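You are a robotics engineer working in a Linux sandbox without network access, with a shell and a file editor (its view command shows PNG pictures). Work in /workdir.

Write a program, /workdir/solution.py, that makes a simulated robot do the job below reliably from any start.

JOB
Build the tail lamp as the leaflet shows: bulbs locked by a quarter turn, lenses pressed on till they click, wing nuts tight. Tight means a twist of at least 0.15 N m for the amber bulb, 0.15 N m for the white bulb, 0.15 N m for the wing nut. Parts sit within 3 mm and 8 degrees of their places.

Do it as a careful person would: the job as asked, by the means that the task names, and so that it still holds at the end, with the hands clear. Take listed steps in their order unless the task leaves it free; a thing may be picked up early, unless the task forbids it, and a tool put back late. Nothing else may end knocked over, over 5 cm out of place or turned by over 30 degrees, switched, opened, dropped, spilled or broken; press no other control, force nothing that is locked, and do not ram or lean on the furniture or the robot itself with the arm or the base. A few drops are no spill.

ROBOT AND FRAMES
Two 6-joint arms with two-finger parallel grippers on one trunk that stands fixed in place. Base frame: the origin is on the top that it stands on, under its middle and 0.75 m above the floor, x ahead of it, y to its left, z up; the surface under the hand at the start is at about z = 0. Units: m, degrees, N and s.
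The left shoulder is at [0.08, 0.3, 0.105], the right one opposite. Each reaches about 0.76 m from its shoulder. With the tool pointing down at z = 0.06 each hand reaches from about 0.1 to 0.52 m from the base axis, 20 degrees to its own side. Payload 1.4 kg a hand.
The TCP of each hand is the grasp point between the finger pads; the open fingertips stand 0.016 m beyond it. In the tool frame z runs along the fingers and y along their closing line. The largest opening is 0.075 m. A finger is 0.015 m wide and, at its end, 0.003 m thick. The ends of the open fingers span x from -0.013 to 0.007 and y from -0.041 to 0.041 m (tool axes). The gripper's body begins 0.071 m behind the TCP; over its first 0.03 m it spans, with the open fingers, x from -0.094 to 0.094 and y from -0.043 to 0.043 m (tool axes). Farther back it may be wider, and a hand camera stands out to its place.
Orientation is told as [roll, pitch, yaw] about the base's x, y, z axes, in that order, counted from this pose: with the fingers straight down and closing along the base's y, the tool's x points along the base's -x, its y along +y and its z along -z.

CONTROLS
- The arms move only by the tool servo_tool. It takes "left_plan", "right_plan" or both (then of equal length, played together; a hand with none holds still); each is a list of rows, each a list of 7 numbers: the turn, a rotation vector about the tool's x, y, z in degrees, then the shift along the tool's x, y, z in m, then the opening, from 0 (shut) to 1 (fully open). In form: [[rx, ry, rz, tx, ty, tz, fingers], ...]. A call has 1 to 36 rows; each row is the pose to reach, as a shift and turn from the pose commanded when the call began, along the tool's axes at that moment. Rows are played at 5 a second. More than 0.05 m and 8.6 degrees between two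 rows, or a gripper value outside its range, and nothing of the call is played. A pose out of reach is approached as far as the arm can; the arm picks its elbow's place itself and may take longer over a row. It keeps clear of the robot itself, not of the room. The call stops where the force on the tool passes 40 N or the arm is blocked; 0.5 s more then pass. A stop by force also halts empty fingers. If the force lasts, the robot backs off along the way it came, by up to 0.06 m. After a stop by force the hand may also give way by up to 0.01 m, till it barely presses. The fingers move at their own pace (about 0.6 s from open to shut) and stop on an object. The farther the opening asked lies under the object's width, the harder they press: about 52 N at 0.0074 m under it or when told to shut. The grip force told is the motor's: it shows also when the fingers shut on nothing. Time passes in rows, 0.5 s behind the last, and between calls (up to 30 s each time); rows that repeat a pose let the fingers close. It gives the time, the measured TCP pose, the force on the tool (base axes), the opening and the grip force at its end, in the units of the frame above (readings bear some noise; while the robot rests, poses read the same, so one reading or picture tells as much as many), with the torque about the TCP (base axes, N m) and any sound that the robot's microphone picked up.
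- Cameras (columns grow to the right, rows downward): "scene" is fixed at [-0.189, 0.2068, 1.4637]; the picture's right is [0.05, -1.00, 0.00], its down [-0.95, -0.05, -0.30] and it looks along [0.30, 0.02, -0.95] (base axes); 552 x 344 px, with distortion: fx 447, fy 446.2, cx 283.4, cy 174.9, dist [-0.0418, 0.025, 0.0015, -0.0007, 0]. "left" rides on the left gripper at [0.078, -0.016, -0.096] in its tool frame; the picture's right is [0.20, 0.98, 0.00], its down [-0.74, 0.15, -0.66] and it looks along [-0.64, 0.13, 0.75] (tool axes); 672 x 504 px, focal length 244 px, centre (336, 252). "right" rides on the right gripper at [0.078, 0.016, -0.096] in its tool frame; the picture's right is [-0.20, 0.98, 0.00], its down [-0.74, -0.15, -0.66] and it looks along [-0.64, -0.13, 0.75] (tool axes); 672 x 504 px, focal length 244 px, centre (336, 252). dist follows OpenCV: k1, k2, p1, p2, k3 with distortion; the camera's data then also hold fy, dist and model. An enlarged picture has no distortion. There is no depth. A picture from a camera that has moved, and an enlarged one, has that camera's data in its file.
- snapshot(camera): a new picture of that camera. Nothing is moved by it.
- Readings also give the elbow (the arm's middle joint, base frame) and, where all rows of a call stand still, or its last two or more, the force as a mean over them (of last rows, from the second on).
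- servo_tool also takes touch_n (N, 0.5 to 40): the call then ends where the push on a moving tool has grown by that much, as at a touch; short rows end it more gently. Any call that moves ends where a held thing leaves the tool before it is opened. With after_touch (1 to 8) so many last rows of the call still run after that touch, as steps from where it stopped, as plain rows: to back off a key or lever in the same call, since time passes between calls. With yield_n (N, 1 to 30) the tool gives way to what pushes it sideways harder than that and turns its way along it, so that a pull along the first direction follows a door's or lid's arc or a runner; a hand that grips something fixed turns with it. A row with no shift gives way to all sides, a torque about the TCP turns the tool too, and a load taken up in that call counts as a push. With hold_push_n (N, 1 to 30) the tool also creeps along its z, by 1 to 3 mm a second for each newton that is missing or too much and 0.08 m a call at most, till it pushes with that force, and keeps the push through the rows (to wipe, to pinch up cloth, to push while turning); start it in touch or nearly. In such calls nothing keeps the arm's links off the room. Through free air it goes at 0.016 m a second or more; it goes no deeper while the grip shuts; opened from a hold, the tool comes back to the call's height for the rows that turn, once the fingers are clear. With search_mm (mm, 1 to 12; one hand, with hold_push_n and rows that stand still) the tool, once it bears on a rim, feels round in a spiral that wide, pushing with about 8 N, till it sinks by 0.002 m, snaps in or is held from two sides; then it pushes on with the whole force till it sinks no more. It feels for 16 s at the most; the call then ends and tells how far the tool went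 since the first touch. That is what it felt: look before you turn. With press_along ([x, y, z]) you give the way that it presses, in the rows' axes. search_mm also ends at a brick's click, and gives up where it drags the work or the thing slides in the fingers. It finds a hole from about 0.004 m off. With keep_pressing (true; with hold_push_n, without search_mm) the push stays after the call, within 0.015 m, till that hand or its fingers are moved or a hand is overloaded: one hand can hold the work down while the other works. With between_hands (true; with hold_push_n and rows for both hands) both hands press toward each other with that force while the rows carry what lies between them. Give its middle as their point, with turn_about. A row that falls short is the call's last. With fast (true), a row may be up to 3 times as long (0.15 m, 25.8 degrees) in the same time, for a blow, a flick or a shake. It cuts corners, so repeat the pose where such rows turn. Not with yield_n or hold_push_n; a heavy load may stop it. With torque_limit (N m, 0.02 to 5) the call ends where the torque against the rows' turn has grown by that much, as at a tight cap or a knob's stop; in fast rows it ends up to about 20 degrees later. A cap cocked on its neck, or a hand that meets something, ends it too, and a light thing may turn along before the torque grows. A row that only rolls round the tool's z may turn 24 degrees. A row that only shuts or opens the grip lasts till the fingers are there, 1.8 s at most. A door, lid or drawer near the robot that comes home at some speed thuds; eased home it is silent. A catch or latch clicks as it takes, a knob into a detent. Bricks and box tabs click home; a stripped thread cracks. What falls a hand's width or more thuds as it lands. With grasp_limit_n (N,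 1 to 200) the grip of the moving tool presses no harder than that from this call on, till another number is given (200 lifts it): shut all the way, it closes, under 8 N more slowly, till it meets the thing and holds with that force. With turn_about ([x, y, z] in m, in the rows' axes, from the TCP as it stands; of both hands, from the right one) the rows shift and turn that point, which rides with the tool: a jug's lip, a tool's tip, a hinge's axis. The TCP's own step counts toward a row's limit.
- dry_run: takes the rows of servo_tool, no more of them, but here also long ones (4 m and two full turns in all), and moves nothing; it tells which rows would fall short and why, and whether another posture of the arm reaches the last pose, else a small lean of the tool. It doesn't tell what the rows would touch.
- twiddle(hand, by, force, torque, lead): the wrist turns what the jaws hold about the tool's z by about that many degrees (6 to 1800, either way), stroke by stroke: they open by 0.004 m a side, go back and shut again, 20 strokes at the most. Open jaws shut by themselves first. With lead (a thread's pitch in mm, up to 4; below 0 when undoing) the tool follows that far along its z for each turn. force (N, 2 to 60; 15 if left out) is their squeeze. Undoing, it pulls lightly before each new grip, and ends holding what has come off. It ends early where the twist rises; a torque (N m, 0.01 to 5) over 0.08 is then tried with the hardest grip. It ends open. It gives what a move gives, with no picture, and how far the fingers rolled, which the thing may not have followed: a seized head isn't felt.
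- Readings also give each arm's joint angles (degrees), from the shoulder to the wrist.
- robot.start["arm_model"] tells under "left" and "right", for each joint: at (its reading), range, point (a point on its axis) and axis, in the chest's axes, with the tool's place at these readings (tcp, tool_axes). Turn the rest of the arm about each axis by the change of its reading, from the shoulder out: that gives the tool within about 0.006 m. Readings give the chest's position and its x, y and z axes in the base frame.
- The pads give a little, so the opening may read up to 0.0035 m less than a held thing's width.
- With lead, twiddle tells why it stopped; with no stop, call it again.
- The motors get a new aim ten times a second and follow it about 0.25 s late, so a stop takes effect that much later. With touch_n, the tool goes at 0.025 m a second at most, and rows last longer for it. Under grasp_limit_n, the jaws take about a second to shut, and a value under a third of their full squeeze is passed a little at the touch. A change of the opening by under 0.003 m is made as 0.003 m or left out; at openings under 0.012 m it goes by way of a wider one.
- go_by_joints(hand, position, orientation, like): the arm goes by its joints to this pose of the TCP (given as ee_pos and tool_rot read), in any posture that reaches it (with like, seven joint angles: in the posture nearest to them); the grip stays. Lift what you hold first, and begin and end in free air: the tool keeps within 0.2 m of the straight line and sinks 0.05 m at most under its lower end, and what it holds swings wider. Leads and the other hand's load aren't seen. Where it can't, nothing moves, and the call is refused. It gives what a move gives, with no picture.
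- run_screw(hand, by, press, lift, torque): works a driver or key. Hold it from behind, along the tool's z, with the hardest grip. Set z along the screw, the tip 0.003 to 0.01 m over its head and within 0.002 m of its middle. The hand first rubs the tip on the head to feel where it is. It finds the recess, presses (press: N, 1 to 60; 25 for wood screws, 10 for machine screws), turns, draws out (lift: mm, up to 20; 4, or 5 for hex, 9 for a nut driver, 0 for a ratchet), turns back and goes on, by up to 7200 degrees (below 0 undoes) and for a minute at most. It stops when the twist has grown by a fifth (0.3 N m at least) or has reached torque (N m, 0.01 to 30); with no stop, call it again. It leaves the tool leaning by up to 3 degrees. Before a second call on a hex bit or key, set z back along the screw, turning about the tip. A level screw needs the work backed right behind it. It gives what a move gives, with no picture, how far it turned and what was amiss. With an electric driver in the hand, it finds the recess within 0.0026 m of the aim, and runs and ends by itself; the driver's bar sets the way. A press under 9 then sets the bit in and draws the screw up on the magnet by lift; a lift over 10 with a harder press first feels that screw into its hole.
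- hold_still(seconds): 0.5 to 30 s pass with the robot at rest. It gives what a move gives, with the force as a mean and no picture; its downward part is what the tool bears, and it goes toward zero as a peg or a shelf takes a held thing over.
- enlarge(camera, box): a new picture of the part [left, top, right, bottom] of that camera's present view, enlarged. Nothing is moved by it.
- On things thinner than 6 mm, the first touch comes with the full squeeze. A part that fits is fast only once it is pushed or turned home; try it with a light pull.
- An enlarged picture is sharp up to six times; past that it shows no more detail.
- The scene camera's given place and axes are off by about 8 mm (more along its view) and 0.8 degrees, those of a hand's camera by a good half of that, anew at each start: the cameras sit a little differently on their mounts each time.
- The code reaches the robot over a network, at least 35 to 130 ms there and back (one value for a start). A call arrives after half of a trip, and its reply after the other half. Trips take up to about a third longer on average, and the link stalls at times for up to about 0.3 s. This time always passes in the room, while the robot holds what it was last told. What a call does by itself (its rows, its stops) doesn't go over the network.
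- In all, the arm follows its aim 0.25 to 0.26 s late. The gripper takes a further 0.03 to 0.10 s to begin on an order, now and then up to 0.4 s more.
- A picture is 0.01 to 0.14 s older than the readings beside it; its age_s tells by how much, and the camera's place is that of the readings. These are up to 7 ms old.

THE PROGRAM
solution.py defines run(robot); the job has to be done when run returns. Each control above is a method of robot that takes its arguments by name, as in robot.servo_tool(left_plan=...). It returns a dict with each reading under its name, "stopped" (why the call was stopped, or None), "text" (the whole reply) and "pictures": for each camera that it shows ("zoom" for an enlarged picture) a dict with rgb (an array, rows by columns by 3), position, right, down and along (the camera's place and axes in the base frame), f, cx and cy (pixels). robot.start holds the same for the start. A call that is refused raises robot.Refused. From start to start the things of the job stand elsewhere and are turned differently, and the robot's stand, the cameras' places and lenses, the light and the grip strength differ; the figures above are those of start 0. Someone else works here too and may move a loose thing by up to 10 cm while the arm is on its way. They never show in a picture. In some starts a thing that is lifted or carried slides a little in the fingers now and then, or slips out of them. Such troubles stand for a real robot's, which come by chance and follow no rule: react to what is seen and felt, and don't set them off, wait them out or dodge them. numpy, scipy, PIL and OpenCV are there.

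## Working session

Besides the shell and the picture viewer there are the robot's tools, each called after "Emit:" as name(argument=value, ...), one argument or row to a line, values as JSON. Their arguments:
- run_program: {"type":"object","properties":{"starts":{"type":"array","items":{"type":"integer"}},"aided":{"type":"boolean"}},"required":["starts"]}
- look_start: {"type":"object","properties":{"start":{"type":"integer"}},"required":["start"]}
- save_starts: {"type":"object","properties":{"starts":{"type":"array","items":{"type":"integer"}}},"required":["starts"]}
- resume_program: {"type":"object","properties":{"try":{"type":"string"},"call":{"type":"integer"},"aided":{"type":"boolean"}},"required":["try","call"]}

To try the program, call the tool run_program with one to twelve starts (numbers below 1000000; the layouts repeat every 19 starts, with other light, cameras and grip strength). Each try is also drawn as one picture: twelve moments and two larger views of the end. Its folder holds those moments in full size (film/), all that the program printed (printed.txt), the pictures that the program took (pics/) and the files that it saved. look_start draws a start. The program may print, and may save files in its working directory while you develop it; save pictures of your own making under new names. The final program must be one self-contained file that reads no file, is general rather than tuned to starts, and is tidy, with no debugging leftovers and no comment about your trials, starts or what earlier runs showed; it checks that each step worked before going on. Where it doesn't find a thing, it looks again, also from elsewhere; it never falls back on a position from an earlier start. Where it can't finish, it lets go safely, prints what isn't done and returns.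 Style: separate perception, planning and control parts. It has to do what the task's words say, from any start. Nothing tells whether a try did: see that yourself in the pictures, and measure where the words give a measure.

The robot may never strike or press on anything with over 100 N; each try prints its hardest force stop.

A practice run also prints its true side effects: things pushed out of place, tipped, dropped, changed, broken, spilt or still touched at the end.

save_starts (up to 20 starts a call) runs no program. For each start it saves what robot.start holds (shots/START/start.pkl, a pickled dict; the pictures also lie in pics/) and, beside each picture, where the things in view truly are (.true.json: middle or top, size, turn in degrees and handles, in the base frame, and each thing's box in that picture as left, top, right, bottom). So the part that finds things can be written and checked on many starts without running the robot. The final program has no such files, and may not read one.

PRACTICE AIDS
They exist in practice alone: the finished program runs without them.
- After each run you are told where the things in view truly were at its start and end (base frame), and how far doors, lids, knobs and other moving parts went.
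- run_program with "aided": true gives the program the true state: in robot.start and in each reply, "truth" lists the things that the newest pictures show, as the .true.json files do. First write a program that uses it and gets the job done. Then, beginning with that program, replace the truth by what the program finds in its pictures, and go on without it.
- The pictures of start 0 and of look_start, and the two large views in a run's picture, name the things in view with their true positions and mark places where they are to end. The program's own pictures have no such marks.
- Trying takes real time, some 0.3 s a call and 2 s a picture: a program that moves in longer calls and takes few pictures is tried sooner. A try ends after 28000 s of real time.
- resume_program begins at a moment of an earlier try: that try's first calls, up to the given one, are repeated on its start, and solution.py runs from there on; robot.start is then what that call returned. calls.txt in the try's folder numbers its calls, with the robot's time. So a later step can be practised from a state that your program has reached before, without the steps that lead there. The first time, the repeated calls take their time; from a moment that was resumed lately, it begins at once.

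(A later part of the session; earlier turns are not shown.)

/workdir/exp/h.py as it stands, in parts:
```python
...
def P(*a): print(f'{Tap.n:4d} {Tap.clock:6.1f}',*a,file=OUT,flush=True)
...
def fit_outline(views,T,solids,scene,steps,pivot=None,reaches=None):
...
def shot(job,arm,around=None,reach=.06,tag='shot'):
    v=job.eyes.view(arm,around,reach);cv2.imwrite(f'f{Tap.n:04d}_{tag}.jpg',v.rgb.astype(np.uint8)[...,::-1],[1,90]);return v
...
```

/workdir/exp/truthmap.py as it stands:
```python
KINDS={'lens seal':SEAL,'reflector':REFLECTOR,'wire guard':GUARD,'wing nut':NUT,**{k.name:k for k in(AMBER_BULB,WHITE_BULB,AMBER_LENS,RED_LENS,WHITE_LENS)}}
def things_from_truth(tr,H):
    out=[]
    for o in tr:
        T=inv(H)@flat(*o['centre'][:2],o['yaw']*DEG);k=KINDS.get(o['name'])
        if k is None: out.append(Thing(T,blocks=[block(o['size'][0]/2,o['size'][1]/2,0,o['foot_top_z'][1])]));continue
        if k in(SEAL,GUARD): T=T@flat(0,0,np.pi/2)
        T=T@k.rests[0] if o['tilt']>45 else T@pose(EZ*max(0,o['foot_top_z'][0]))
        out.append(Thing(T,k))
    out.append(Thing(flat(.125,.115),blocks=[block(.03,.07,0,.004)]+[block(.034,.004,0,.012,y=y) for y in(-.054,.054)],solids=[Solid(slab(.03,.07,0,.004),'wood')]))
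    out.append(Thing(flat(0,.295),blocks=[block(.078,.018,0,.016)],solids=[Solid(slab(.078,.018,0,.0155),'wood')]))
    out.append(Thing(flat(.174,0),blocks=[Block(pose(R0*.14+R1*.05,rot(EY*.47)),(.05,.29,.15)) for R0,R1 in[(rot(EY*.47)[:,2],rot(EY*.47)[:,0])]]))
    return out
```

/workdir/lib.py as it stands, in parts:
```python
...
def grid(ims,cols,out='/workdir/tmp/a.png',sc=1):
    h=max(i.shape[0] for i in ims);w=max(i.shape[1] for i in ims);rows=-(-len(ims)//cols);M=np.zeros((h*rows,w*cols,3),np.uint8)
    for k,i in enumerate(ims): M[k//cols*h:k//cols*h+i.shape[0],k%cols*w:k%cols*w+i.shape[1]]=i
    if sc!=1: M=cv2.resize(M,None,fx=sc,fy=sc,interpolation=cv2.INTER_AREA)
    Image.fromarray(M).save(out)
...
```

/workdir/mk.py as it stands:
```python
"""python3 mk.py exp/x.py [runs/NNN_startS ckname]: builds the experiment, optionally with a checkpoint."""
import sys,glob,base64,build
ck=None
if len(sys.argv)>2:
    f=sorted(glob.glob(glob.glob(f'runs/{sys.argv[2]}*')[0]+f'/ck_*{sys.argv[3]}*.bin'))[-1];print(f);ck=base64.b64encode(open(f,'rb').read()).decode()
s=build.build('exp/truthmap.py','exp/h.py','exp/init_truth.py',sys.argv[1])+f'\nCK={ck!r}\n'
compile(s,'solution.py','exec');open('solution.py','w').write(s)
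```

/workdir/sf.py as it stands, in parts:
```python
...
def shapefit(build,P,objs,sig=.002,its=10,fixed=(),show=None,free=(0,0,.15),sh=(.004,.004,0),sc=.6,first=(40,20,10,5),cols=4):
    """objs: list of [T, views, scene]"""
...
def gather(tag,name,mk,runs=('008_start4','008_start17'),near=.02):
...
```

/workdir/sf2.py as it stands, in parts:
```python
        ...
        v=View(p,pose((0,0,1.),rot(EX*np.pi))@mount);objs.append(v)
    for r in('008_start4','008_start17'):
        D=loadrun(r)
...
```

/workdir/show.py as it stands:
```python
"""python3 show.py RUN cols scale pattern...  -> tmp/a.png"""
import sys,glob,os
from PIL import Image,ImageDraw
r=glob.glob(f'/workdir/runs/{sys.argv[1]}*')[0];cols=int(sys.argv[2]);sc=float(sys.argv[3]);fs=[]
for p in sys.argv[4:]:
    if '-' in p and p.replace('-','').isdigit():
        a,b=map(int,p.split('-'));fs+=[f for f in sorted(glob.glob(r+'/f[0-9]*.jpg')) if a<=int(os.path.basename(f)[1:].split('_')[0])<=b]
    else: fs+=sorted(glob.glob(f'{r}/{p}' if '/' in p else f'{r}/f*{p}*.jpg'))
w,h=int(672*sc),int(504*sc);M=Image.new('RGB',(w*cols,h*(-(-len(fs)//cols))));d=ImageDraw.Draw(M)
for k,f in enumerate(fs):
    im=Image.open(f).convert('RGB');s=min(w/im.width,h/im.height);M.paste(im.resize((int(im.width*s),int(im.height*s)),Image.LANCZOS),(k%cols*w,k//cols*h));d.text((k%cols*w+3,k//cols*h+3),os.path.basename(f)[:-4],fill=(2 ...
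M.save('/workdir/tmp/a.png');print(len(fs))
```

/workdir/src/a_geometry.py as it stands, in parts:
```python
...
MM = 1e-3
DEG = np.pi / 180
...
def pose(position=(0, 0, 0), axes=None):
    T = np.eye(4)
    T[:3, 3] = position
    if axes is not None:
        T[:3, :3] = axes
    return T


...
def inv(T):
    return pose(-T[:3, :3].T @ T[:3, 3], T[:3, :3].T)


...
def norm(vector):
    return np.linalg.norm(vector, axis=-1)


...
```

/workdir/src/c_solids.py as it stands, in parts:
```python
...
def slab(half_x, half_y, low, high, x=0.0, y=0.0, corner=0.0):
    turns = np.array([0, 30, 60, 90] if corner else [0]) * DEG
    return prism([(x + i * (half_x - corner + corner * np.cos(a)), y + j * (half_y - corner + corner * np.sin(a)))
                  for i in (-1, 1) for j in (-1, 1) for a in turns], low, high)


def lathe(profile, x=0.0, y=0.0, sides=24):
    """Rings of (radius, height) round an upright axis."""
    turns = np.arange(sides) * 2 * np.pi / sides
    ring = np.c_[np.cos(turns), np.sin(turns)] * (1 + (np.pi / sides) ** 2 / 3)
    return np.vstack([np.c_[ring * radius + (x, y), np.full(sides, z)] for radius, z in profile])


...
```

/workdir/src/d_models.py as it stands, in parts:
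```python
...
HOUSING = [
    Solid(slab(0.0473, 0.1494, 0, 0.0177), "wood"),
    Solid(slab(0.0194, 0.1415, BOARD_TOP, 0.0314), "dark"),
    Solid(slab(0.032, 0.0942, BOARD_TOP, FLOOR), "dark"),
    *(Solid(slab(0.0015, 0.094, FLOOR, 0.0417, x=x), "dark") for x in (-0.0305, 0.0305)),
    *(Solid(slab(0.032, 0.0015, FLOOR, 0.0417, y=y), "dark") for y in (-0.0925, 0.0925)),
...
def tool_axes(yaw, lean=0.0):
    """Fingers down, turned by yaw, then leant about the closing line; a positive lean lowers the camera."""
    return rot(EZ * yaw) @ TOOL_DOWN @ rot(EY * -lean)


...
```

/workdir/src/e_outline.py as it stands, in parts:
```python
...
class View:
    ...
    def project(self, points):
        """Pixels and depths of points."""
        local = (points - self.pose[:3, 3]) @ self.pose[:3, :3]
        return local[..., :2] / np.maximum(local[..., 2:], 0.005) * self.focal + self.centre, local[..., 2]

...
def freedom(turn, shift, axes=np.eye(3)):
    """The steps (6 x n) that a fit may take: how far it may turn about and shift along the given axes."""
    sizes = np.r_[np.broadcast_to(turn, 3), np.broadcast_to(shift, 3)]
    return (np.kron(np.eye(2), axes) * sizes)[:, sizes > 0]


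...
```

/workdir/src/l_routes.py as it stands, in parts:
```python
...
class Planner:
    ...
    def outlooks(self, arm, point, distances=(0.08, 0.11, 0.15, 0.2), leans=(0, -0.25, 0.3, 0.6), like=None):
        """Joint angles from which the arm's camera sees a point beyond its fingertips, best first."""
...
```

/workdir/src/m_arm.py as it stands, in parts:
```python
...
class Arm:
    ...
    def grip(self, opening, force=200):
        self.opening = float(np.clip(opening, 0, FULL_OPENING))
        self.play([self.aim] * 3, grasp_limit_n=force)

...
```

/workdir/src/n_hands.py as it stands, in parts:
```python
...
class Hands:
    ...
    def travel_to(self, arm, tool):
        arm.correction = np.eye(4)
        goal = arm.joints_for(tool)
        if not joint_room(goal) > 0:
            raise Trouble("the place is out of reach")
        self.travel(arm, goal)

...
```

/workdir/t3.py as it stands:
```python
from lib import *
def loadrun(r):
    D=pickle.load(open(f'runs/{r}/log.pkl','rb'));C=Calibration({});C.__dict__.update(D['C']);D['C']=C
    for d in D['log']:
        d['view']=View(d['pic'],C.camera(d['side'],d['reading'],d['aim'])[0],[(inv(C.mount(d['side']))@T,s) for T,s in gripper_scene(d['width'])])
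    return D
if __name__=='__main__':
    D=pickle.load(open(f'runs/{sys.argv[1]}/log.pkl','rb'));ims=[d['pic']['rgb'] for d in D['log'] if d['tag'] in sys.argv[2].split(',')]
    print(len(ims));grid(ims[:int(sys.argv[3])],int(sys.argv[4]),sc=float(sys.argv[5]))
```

View /workdir/tmp/a.png

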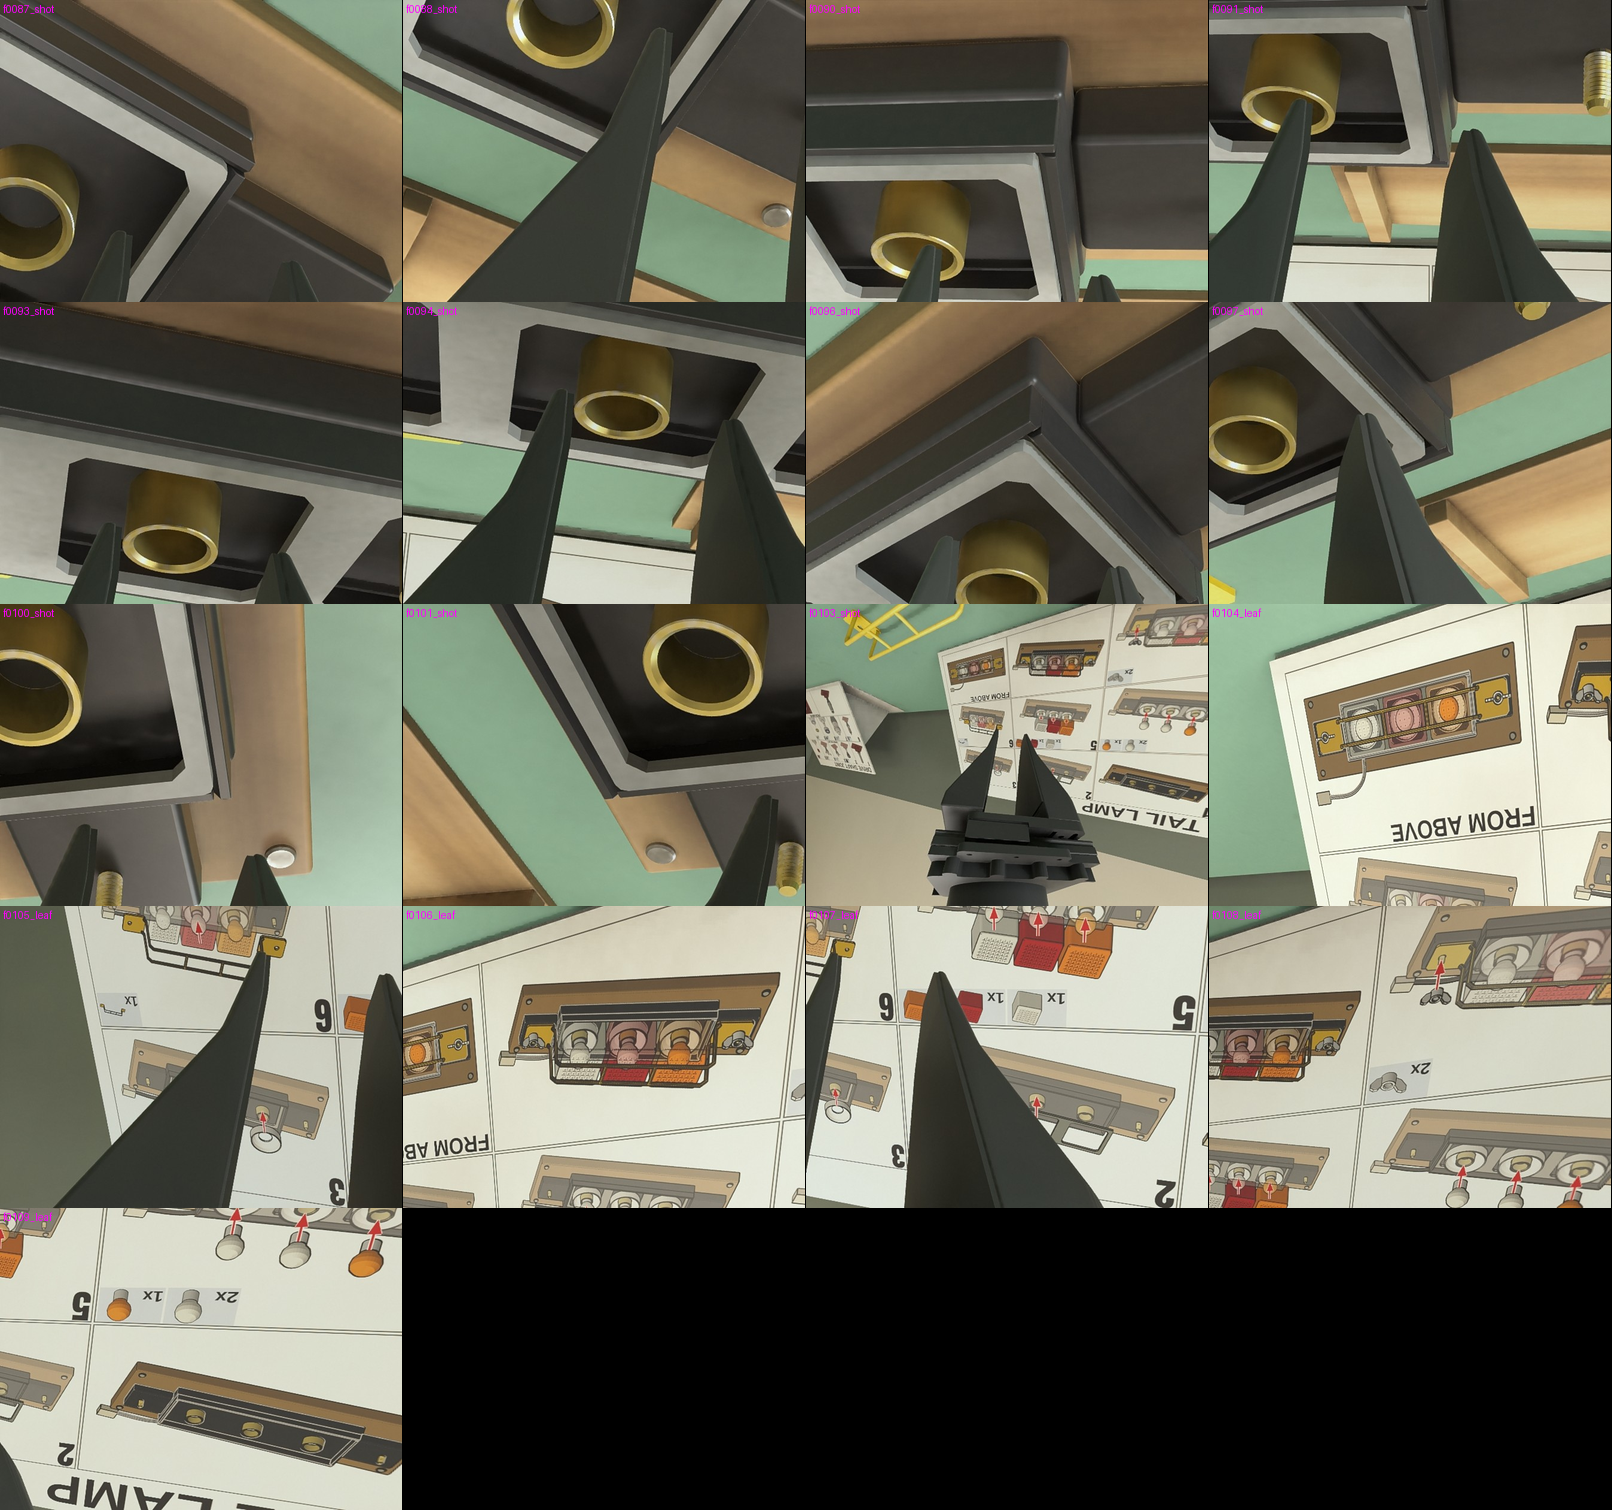

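```bash
cd /workdir && cat > exp/y2.py <<'E'
def experiment(job):
    arm=job.arms['left'];job.arms['left'].grip(.075)
    for y0 in(-.1,.02):
        q=job.planner.outlooks(arm,np.array((.174+.22*.5,y0,.26)),(.1,.12,.15),(.9,1.2))
        R=tool_axes(0,1.0)
        try: job.hands.travel_to(arm,pose((.13,y0,.27),R))
        except Trouble as e: P(e);continue
        shot(job,arm)
        for y,z in((-.125,.2),(.0,.2),(.0,.05),(.14,.125)): shot(job,arm,np.array((.174+z*.5,y,z)),.035,'leaf')
E
python3 mk.py exp/y2.py 009 0085
```

```text
runs/009_start17/ck_0085_seal.bin
```

Emit:
resume_program(
  try="009_start17",
  call=85,
)

```text
start 17: the program ran to its end; ended at 131 s after 7 calls; force stops 0; side effects: none; picture: runs/011_start17/film.png
truly, at the start (base frame, m): lens seal middle [0.455, 0.095, 0.014], turned -90.0 degrees; reflector middle [0.127, -0.094, 0.007], turned -162.0 degrees; reflector middle [0.479, 0.256, 0.007], turned -113.0 degrees; reflector middle [0.141, -0.012, 0.007], turned 15.0 degrees; wire guard middle [0.435, -0.196, 0.032], turned -86.0 degrees; amber bulb middle [0.243, 0.372, 0.011], turned 152.0 degrees; white bulb middle [0.322, 0.373, 0.011], turned 46.0 degrees; white bulb middle [0.398, 0.233, 0.011], turned -179.0 degrees; amber lens middle [0.305, -0.319, 0.026], turned -134.0 degrees; red lens middle [0.317, -0.466, 0.026], turned -62.0 degrees; white lens middle [0.194, -0.177, 0.026], turned -82.0 degrees; wing nut middle [0.254, -0.049, 0.009], turned -77.0 degrees; wing nut middle [0.209, -0.054, 0.007], turned 27.0 degrees; slider block middle [0.42, -0.545, 0.009], turned -90.0 degrees; slider block middle [0.36, -0.545, 0.009], turned -90.0 degrees; cross pin middle [0.281, -0.545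, 0.015], turned -90.0 degrees
truly, at the end (base frame, m): lens seal middle [0.329, -0.02, 0.042], turned -90.0 degrees; reflector middle [0.127, -0.094, 0.007], turned -162.0 degrees; reflector middle [0.141, -0.012, 0.007], turned 15.0 degrees; wire guard middle [0.435, -0.196, 0.032], turned -86.0 degrees; white bulb middle [0.398, 0.233, 0.011], turned -179.0 degrees; amber lens middle [0.305, -0.319, 0.026], turned -134.0 degrees; red lens middle [0.317, -0.466, 0.026], turned -62.0 degrees; white lens middle [0.194, -0.177, 0.026], turned -82.0 degrees; wing nut middle [0.254, -0.049, 0.009], turned -77.0 degrees; wing nut middle [0.209, -0.054, 0.007], turned 27.0 degrees; tail lamp leaflet middle [0.605, -0.008, 0.133], turned -88.0 degrees; cross pin middle [0.281, -0.545, 0.015], turned -90.0 degrees; slider block middle [0.36, -0.545, 0.009], turned -90.0 degrees; slider block middle [0.42, -0.545, 0.009], turned -90.0 degrees; rubber boot middle [0.28, -0.65, 0.025], turned -90.0 degrees; boot band middle [0.4, -0.645, 0.005], turned -90.0 degrees
```

```bash
cd /workdir && cat runs/011*/out.txt; python3 show.py 011 3 0.8 shot leaf
```

```text
  86  127.8 the place is out of reach
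  92  130.6 END
5
```

View /workdir/tmp/a.png

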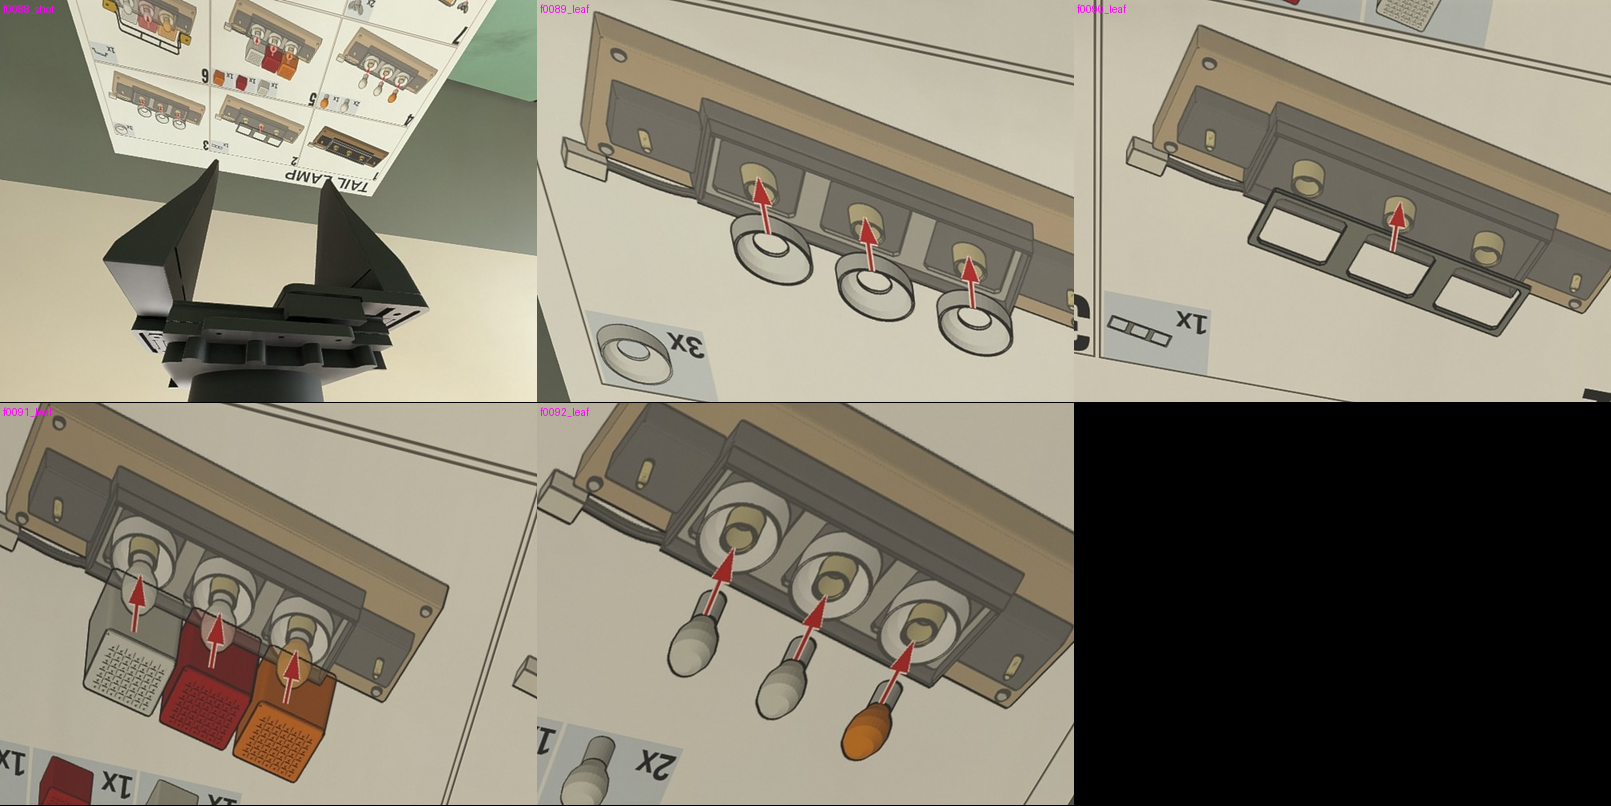

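```bash
cd /workdir && cat > t6.py <<'E'
from t3 import *
def wire(v,segs,sc=2,col=(255,0,255),im=None):
    if im is None: im=cv2.resize(v.rgb.astype(np.uint8),None,fx=sc,fy=sc,interpolation=cv2.INTER_CUBIC)
    for a,b in segs:
        n=max(2,int(norm(np.subtract(a,b))/.002))
        for p in v.project(np.linspace(a,b,n))[0]:
            q=(p+.5)*sc-.5
            if abs(q).max()<5000: cv2.circle(im,(int(q[0]*4),int(q[1]*4)),4,col,-1,shift=2)
    return im
def rect(a,b,z): c=[(a,b,z),(-a,b,z),(-a,-b,z),(a,-b,z)];return list(zip(c,c[1:]+c[:1]))
if __name__=='__main__':
  ims=[]
  for r in('008_start4','008_start17'):
    D=loadrun(r);L=[d for d in D['log'] if d['tag']=='housing']
    for k in range(0,len(L),2):
        w,z=L[k]['view'],L[k+1]['view']
        f=fit_outline([w,z],np.eye(4),HOUSING,[],freedom(.5*DEG,2*MM),w.pose[:3,3]);z.pose=inv(f.pose)@z.pose
        print(r,k,f.count,round(f.score,2),z.pose[:3,3],round(z.focal))
        z.rgb=np.clip((z.rgb/255)**.6*300,0,255)
        ims.append(wire(z,rect(.032,.094,.040)+rect(.029,.091,.040)+rect(.029,.091,.032)+rect(.032,.094,.018),sc=1.2))
  grid([ims[i] for i in map(int,sys.argv[1:])],2)
E
python3 t6.py 0 1 2 5
```

```text
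008_start4 0 1230 0.76 [0.05 0.12 0.22] 646
008_start4 2 1081 0.86 [0.02 0.24 0.14] 684
008_start4 4 1110 0.82 [-0.1   0.21  0.14] 672
008_start4 6 1082 0.77 [-0.13  0.17  0.28] 896
008_start4 8 1174 0.7 [-0.18  0.09  0.14] 669
008_start4 10 1091 0.8 [-0.02 -0.    0.23] 644
008_start4 12 683 0.68 [-0.11 -0.07  0.14] 646
008_start4 14 897 0.7 [ 0.05 -0.2   0.19] 689
008_start4 16 946 0.7 [ 0.03 -0.27  0.16] 792
008_start4 18 997 0.72 [-0.09 -0.3   0.21] 937
008_start4 20 1056 0.74 [-0.13 -0.15  0.22] 774
008_start4 22 1096 0.74 [-0.18 -0.14  0.14] 715
008_start4 24 1091 0.64 [-0.25 -0.11  0.2 ] 937
008_start4 26 1038 0.77 [-0.2   0.01  0.16] 769
008_start17 0 1216 0.72 [0.06 0.09 0.24] 695
008_start17 2 971 0.84 [0.04 0.26 0.16] 755
008_start17 4 1017 0.78 [-0.08  0.25  0.16] 763
008_start17 6 1126 0.78 [-0.11  0.19  0.28] 911
008_start17 8 1090 0.79 [-0.18  0.13  0.14] 719
008_start17 10 1180 0.88 [-0.03 -0.02  0.24] 732
008_start17 12 947 0.8 [-0.17 -0.06  0.16] 759
008_start17 14 1202 0.67 [ 0.07 -0.11  0.23] 698
008_start17 16 787 0.6 [ 0.05 -0.26  0.15] 759
008_start17 18 936 0.66 [-0.06 -0.24  0.14] 672
008_start17 20 1070 0.71 [-0.13 -0.17  0.28] 896
008_start17 22 1105 0.76 [-0.17 -0.14  0.13] 676
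008_start17 24 1094 0.82 [-0.02  0.03  0.24] 715
008_start17 26 971 0.79 [-0.17  0.07  0.16] 781
```

View /workdir/tmp/a.png

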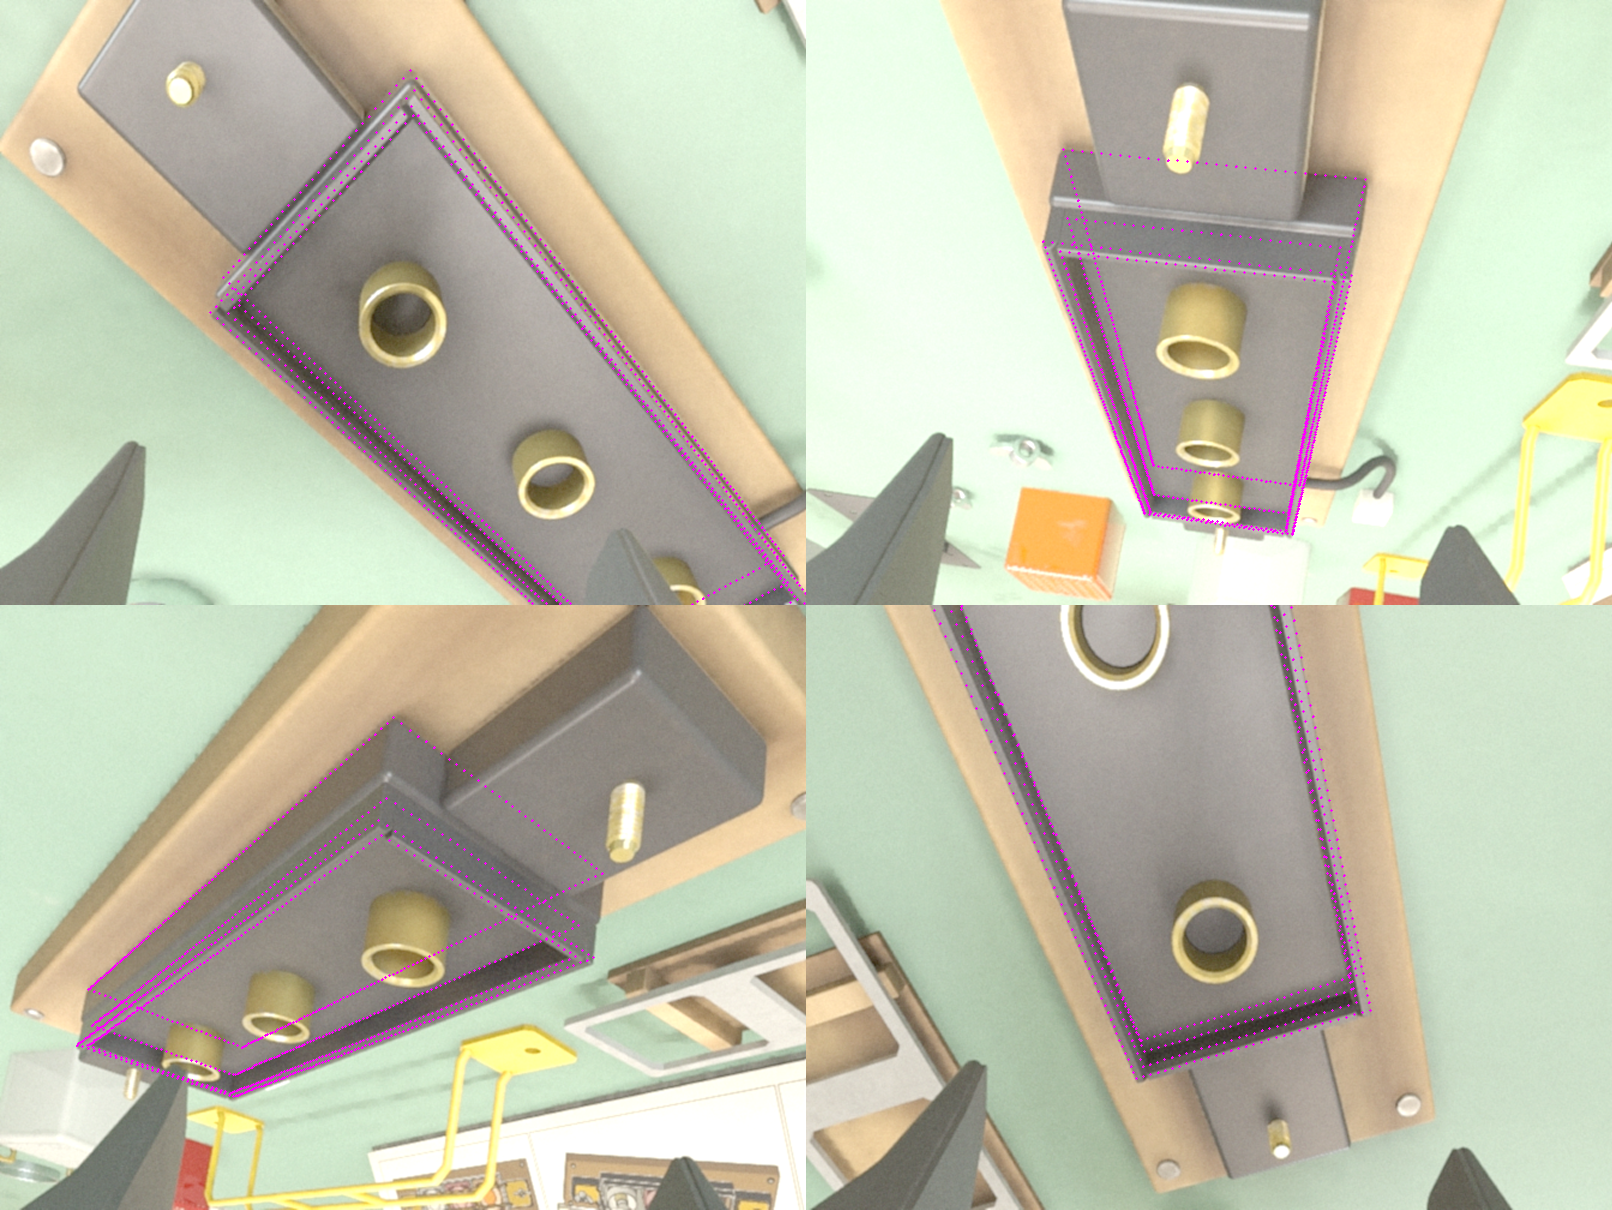

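```bash
cd /workdir && cat sf.py; head -30 sf2.py
```

```text
from t3 import *
class PS:  # light solid for derivatives
    def __init__(s,points,m,traced=True): s.points=np.asarray(points,float)
def shapefit(build,P,objs,sig=.002,its=10,fixed=(),show=None,free=(0,0,.15),sh=(.004,.004,0),sc=.6,first=(40,20,10,5),cols=4):
    """objs: list of [T, views, scene]"""
    keys=[k for k in P if k not in fixed];P0=dict(P);CS=np.r_[[.12*DEG]*3,[.6*MM]*3]
    mm=lambda P:{k:v*MM for k,v in P.items()}
    for it in range(its):
        S=build(mm(P),Solid);base=build(mm(P),PS);dS=[build(mm({**P,k:P[k]+.01}),PS) for k in keys]
        off=np.cumsum([0]+[len(s.points) for s in base]);cat=lambda S:np.vstack([s.points for s in S]);dV=np.stack([(cat(d)-cat(base))/.01 for d in dS],-1)
        n=len(keys);st=freedom(free,sh);m=st.shape[1];N=n+m*len(objs);A=np.eye(N)*.01;b=np.zeros(N)
        A[:n,:n]=np.eye(n)/(sig*1e3)**2;b[:n]=np.array([P0[k]-P[k] for k in keys])/(sig*1e3)**2;scs=[];ims=[]
        for i,ob in enumerate(objs):
            if it==0 and first: ob[0]=fit_outline(ob[1],ob[0],S,ob[2],st,first).pose
            for v in ob[1]:
                f=fit_outline([v],ob[0],S,ob[2],np.diag(CS),(16,8,6) if it<its//2 else (10,5,4),v.pose[:3,3]);scs.append(f.score)
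                if it==its-1: ims.append(draw(v,f.pose,S,ob[2],sc=1))
                o=Outline(v,f.pose,S,ob[2],4)
                if len(o.points)<15 or (it>=its//2 and f.score<.3): continue
                r=8 if it<its//2 else 4;d,w=o.edges(r);w=w/(1+(d/(r/3))**2)*.25
                a=off[o.solid];D=dV[a+o.corners[:,0]]*(1-o.share)[:,None,None]+dV[a+o.corners[:,1]]*o.share[:,None,None]
                J=np.zeros((len(d),N));J[:,:n]=np.einsum('nc,nck->nk',o.pull()@f.pose[:3,:3],D);J[:,n+m*i:n+m*i+m]=o.jacobian(f.pose[:3,3])@st
                Jc=o.jacobian(v.pose[:3,3]);Ai=np.linalg.inv((Jc.T*w)@Jc+np.diag(CS**-2.));B=(Jc.T*w)@J
                A+=(J.T*w)@J-B.T@Ai@B;b+=(J.T*w)@d-B.T@Ai@((Jc.T*w)@d-f.step/CS**2)
        x=np.linalg.solve(A,b)
        for k,e in zip(keys,x): P[k]+=e
        for i,ob in enumerate(objs): ob[0]=nudged(ob[0],st@x[n+m*i:n+m*i+m])
    sd=np.sqrt(np.diag(np.linalg.inv(A)))
    print(' '.join(f'{k}={P[k]:.2f}({s:.2f})' for k,s in zip(keys,sd)),'score',np.percentile(scs,[10,50,90]))
    if show: grid(ims[show],cols,sc=sc)
    return P
def gather(tag,name,mk,runs=('008_start4','008_start17'),near=.02):
    objs=[]
    for r in runs:
        D=RUNS.setdefault(r,None) or loadrun(r);RUNS[r]=D
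        for o in (D['tr'] if name else [None]):
            if name and not o['name'].endswith(name): continue
            T=inv(D['H'])@flat(*o['centre'][:2],o['yaw']*DEG) if name else np.eye(4)
            vs=[d['view'] for d in D['log'] if d['tag']==tag and (not name or (d['around'] is not None and norm(d['around'][:2]-T[:2,3])<near))]
            T=mk(T,o)
            if vs and T is not None: objs.append([T,vs,[] if tag=='housing' else [(np.eye(4),HOUSING)]])
    return objs
RUNS={}
def housing(p,S):
    return [S(slab(p['bx'],p['by'],0,p['bz']),'wood'),S(slab(p['ex'],p['ey'],p['bz'],p['ez']),'dark'),S(slab(p['lx'],p['ly'],p['bz'],p['fl']),'dark'),
     *(S(slab(.0015,p['ty'],p['fl'],p['tz'],x=k*(p['tx']-.0015)),'dark') for k in(-1,1)),*(S(slab(p['tx'],.0015,p['fl'],p['tz'],y=k*(p['ty']-.0015)),'dark') for k in(-1,1)),
     *(S(lathe([(p['sr'],p['fl']),(p['sr'],p['sz'])],y=k*p['sp']),'brass') for k in(-1,0,1)),*(S(lathe([(p['dr'],p['ez']),(p['dr'],p['dz'])],y=k*p['dy'],sides=12),'brass') for k in(-1,1))]
def seal(p,S):
    z=(p['z0'],p['z1'])
    return [*(S(slab((p['hx']-p['wx'])/2,p['hy']-.003,*z,x=k*(p['hx']+p['wx'])/2),'rubber') for k in(-1,1)),*(S(slab(p['hx']-.003,(p['hy']-p['we'])/2,*z,y=k*(p['hy']+p['we'])/2),'rubber') for k in(-1,1)),
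      *(S(slab(p['hx']-.001,(p['b1']-p['b0'])/2,*z,y=k*(p['b1']+p['b0'])/2),'rubber') for k in(-1,1)),S(slab(p['rx'],p['ry'],0,p['rz']),'wood'),*(S(slab(p['rx'],.004,0,p['z0'],y=k*p['ly']),'wood',False) for k in(-1,1))]
def holder(p,S): return [S(slab(p['hx'],p['hy'],0,p['z']),'wood')]+[S(lathe([(p['r'],p['z']),(p['r'],p['z']+.0002)],x=k*p['p']),'dark') for k in(-1,0,1)]
def guard(p,S):
    s=[]
    for j in(-1,1):
        s.append(S(slab(p['fx'],(p['f1']-p['f0'])/2,0,p['fz'],y=j*(p['f1']+p['f0'])/2,corner=.002),'yellow'))
        s.append(S(lathe([(p['hr'],p['fz']),(p['hr'],p['fz']+.0001)],y=j*p['hy']),'table',False))
        s.append(S(rod((-p['x'],j*p['ry'],p['z']),(p['x'],j*p['ry'],p['z']),p['r']),'yellow'))
        s.append(S(rod((j*p['x'],-p['y2'],p['z']),(j*p['x'],p['y2'],p['z']),p['r']),'yellow'))
        for i in(-1,1):
            pts=[(i*p['x'],j*p['y0'],.002),(i*p['x'],j*p['y1'],p['z0']),(i*p['x'],j*p['y1'],p['z1']),(i*p['x'],j*p['y2'],p['z'])]
            s+=[S(rod(a,b,p['r']),'yellow') for a,b in zip(pts,pts[1:])]
    return s
ZB=np.array([15,18,22,27,32,37,41,44])
def bulb(m): return lambda p,S:[S(lathe([(p['rb']-.0008,0),(p['rb'],.0008),(p['rb'],.016)]),'steel'),S(lathe([(p[f'r{z}'],z*MM) for z in ZB[:3]]),m),S(lathe([(p[f'r{z}'],z*MM) for z in ZB[2:]]+[(.002,p['top'])]),m)]
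def lens(m): return lambda p,S:[S(np.vstack([slab(p['h'],p['h'],0,p['z0'],corner=p['c']),slab(p['t'],p['t'],p['z0'],p['z'],corner=p['c'])]),m)]
def refl(p,S): return [S(lathe([(p['r'],p['z']-.0003),(p['r'],p['z'])],sides=32),'steel')]
if __name__=='__main__':
    w=sys.argv[1:]
    if 'h' in w: shapefit(housing,dict(bx=47.4,by=149.3,bz=18,ex=19.5,ey=141.5,ez=32,lx=32.5,ly=94.5,fl=32,tx=32,ty=94,tz=42,sr=9.5,sz=43,sp=62,dr=3,dz=45,dy=126),gather('housing',None,lambda T,o:T),fixed=('sp',),show=slice(1,32,4),free=(.003,.003,.003),sh=(.002,.002,.001),first=None,its=14)
    if 's' in w: shapefit(seal,dict(hx=28,hy=90,wx=23.5,we=85.5,b0=23,b1=39,z0=12,z1=15,rx=34,ry=65,rz=4,ly=54),gather('seal','lens seal',lambda T,o:T@flat(0,0,np.pi/2)),fixed=('z0','z1','ly'),show=slice(0,8))
    if 'o' in w: shapefit(holder,dict(hx=82,hy=15,z=16,r=8,p=56),[[flat(0,.295),[d['view'] for d in loadrun(r)['log'] if d['tag']=='holder'],[]] for r in('008_start4','008_start17')],sig=.004,show=slice(0,8),its=14)
    if 'g' in w: shapefit(guard,dict(fx=18,f0=101,f1=138,fz=2.5,hr=3.5,hy=126,ry=31,x=14,z=62,r=2,y0=104,y1=101,y2=94,z0=7,z1=55),gather('guard','guard',lambda T,o:T@flat(0,0,np.pi/2),near=.15),sig=.003,its=14,show=slice(0,24,3),fixed=('hr',))
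    if 'b' in w:
        P=dict(rb=7.5,r15=7.8,r18=9,r22=10.8,r27=12.6,r32=13,r37=11.8,r41=9,r44=5.5,top=46)
        def lying(sg): return lambda T,o:(T@flat(0,0,sg)@pose((0,0,.011),rot(EY*80*DEG))@pose((0,0,-.023))) if o['tilt']>45 else None
        for nm in('amber','white'):
            objs=gather('bulb',nm+' bulb',lying(0))
            for ob in objs:
                c=apply(ob[0],(0,0,.023));fs=[fit_outline(ob[1],pose(c)@flat(0,0,a)@pose(-c)@ob[0],bulb(nm)({k:v*MM for k,v in P.items()},Solid),[],freedom((0,0,.1),(.002,.002,0)),(30,10,5)) for a in np.arange(4)*np.pi/2]
                k=int(np.argmax([f.score for f in fs]));ob[0]=fs[k].pose;print(k,fs[k].score)
            shapefit(bulb(nm),dict(P),objs,show=slice(0,8),first=None);print([(round(tilt_of(o[0])/DEG,1),o[0][2,3].round(4)) for o in objs])
    if 'l' in w:
        for nm in('amber','red'): shapefit(lens(nm),dict(h=28,c=3,z0=49,z=52,t=25),gather('lens',nm+' lens',lambda T,o:T),show=slice(0,8))
        shapefit(refl,dict(r=23,z=14),gather('reflector','reflector',lambda T,o:T),free=(0,0,0))
from sf import *
def spin(objs,S,c0,n=18,r=(30,10,5),t=.002):
    for ob in objs:
        c=apply(ob[0],c0);fs=[fit_outline(ob[1],pose(c)@flat(0,0,a)@pose(-c)@ob[0],S,ob[2],freedom((0,0,.12),(t,t,0)),r) for a in np.arange(n)*2*np.pi/n]
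        k=int(np.argmax([f.score for f in fs]));ob[0]=fs[k].pose;print(k,round(fs[k].score,2),end='; ')
mmm=lambda P:{k:v*MM for k,v in P.items()}
w=sys.argv[1:]
if 'b' in w:
    P=dict(rb=7.5,r15=7.8,r18=9,r22=10.8,r27=12.6,r32=13,r37=11.8,r41=9,r44=5.5,top=46)
    for nm in('amber','white'):
        objs=gather('bulb',nm+' bulb',lambda T,o:(T@pose((0,0,.0112),rot(EY*80*DEG))@pose((0,0,-.023))) if o['tilt']>45 else None)
        spin(objs,bulb(nm)(mmm(P),Solid),(0,0,.023))
        shapefit(bulb(nm),dict(P),objs,show=slice(0,8),first=None,free=(.03,.03,.1),sh=(.003,.003,.001));print([(round(tilt_of(o[0])/DEG,1),o[0][2,3].round(4)) for o in objs])
def wing(p): return [(p[f'x{k}'],p[f'z{k}']) for k in range(7)]
def nutlying(p,S):
    t=p['t']
    return [S([(k*x,y,z) for x,z in wing(p) for y in(t-.0002,t)],'steel') for k in(-1,1)]+[S(lathe([(p['r'],0),(p['r'],p['h'])]),'steel')]
if 'n' in w:
    P=dict(t=1.5,r=6.5,h=11,x0=6,z0=2,x1=11,z1=4,x2=15.5,z2=10,x3=16,z3=15,x4=13,z4=18,x5=9.5,z5=17,x6=5,z6=10)
    objs=gather('nut','wing nut',lambda T,o:(T@pose((0,0,.0065),rot(EX*90*DEG))@pose((0,0,-.009))) if o['tilt']>45 else None)
    spin(objs,nutlying(mmm(P),Solid),(0,0,.009))
    shapefit(nutlying,P,objs,show=slice(0,12),first=None,its=16,fixed=('t','x6','x0'))
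def fingers(p,S):
    out=[]
    for sd in(-1,1):
        c=lambda h,b,f,i,o:[(x,sd*(p['w']+y),FINGERTIP-h) for x in(b,f) for y in(i,o)]
        out.append(S(c(p['h0'],p['b0'],p['f0'],p['i0'],p['o0'])+c(p['h1'],p['b1'],p['f1'],0,p['o1'])+c(p['h2'],p['b2'],p['f2'],0,p['o2']),'finger'))
        out.append(S(c(p['h2'],p['b2'],p['f2'],0,p['o2'])+c(.044,-.039,.007,p['i3'],p['o3']),'finger'))
    return out
if 'f' in w:
```

```bash
cd /workdir && sed -i 's/fit_outline(ob\[1\],ob\[0\],S,ob\[2\],st,first)/fit_outline(ob[1],ob[0],S,ob[2],st,None,first)/; s/np.diag(CS),(16,8,6) if it<its\/\/2 else (10,5,4),v.pose\[:3,3\])/np.diag(CS),v.pose[:3,3],(16,8,6) if it<its\/\/2 else (10,5,4,4))/' sf.py && cat > sf3.py <<'E'
from sf import *
def bev(hx,hy,lo,hi,b,x=0,y=0):
    return np.vstack([slab(hx,hy-b,lo+b,hi-b,x,y),slab(hx-b,hy,lo+b,hi-b,x,y),slab(hx-b,hy-b,lo,hi,x,y)])
def housing(p,S):
    w=.0008
    return [S(bev(p['bx'],p['by'],0,p['bz'],p['bb']),'wood'),S(bev(p['ex'],p['ey'],p['bz'],p['ez'],p['eb']),'dark'),S(bev(p['lx'],p['ly'],p['bz'],p['fl'],p['lb']),'dark'),
     *(S(slab(w,p['ty']-.0003,p['fl']-.002,p['tz'],x=k*(p['tx']-w)),'dark') for k in(-1,1)),*(S(slab(p['tx']-.0003,w,p['fl']-.002,p['tz'],y=k*(p['ty']-w)),'dark') for k in(-1,1)),
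     *(S(lathe([(p['sr'],p['sl']),(p['sr'],p['sz'])],y=k*p['sp']),'brass') for k in(-1,0,1)),*(S(lathe([(p['dr'],p['ez']),(p['dr'],p['dz']-.001),(p['dr']-.001,p['dz'])],y=k*p['dy'],sides=12),'brass') for k in(-1,1))]
P=shapefit(housing,dict(bx=47.5,by=149.5,bz=18,bb=1,ex=19.5,ey=141.5,ez=32,eb=1,lx=32,ly=94,fl=32,lb=1,tx=30.3,ty=92.3,tz=40.5,sr=10,sl=32,sz=44,sp=62,dr=3,dz=45,dy=126),gather('housing',None,lambda T,o:T),fixed=('sp',),show=slice(1,32,4),free=(.003,.003,.003),sh=(.002,.002,.001),first=None,its=16,sig=.003)
E
time python3 sf3.py
```

```text
bx=47.71(0.04) by=149.80(0.07) bz=18.60(0.11) bb=1.16(0.08) ex=19.64(0.04) ey=141.85(0.07) ez=32.31(0.08) eb=0.99(0.08) lx=32.06(0.03) ly=94.24(0.06) fl=42.15(0.07) lb=0.06(0.08) tx=32.05(0.03) ty=94.24(0.08) tz=42.12(0.08) sr=9.81(0.03) sl=32.00(3.00) sz=44.09(0.09) dr=2.85(0.02) dz=45.32(0.11) dy=126.13(0.06) score [0.64 0.77 0.89]
real	0m31.800s
user	0m57.203s
sys	0m2.359s
```

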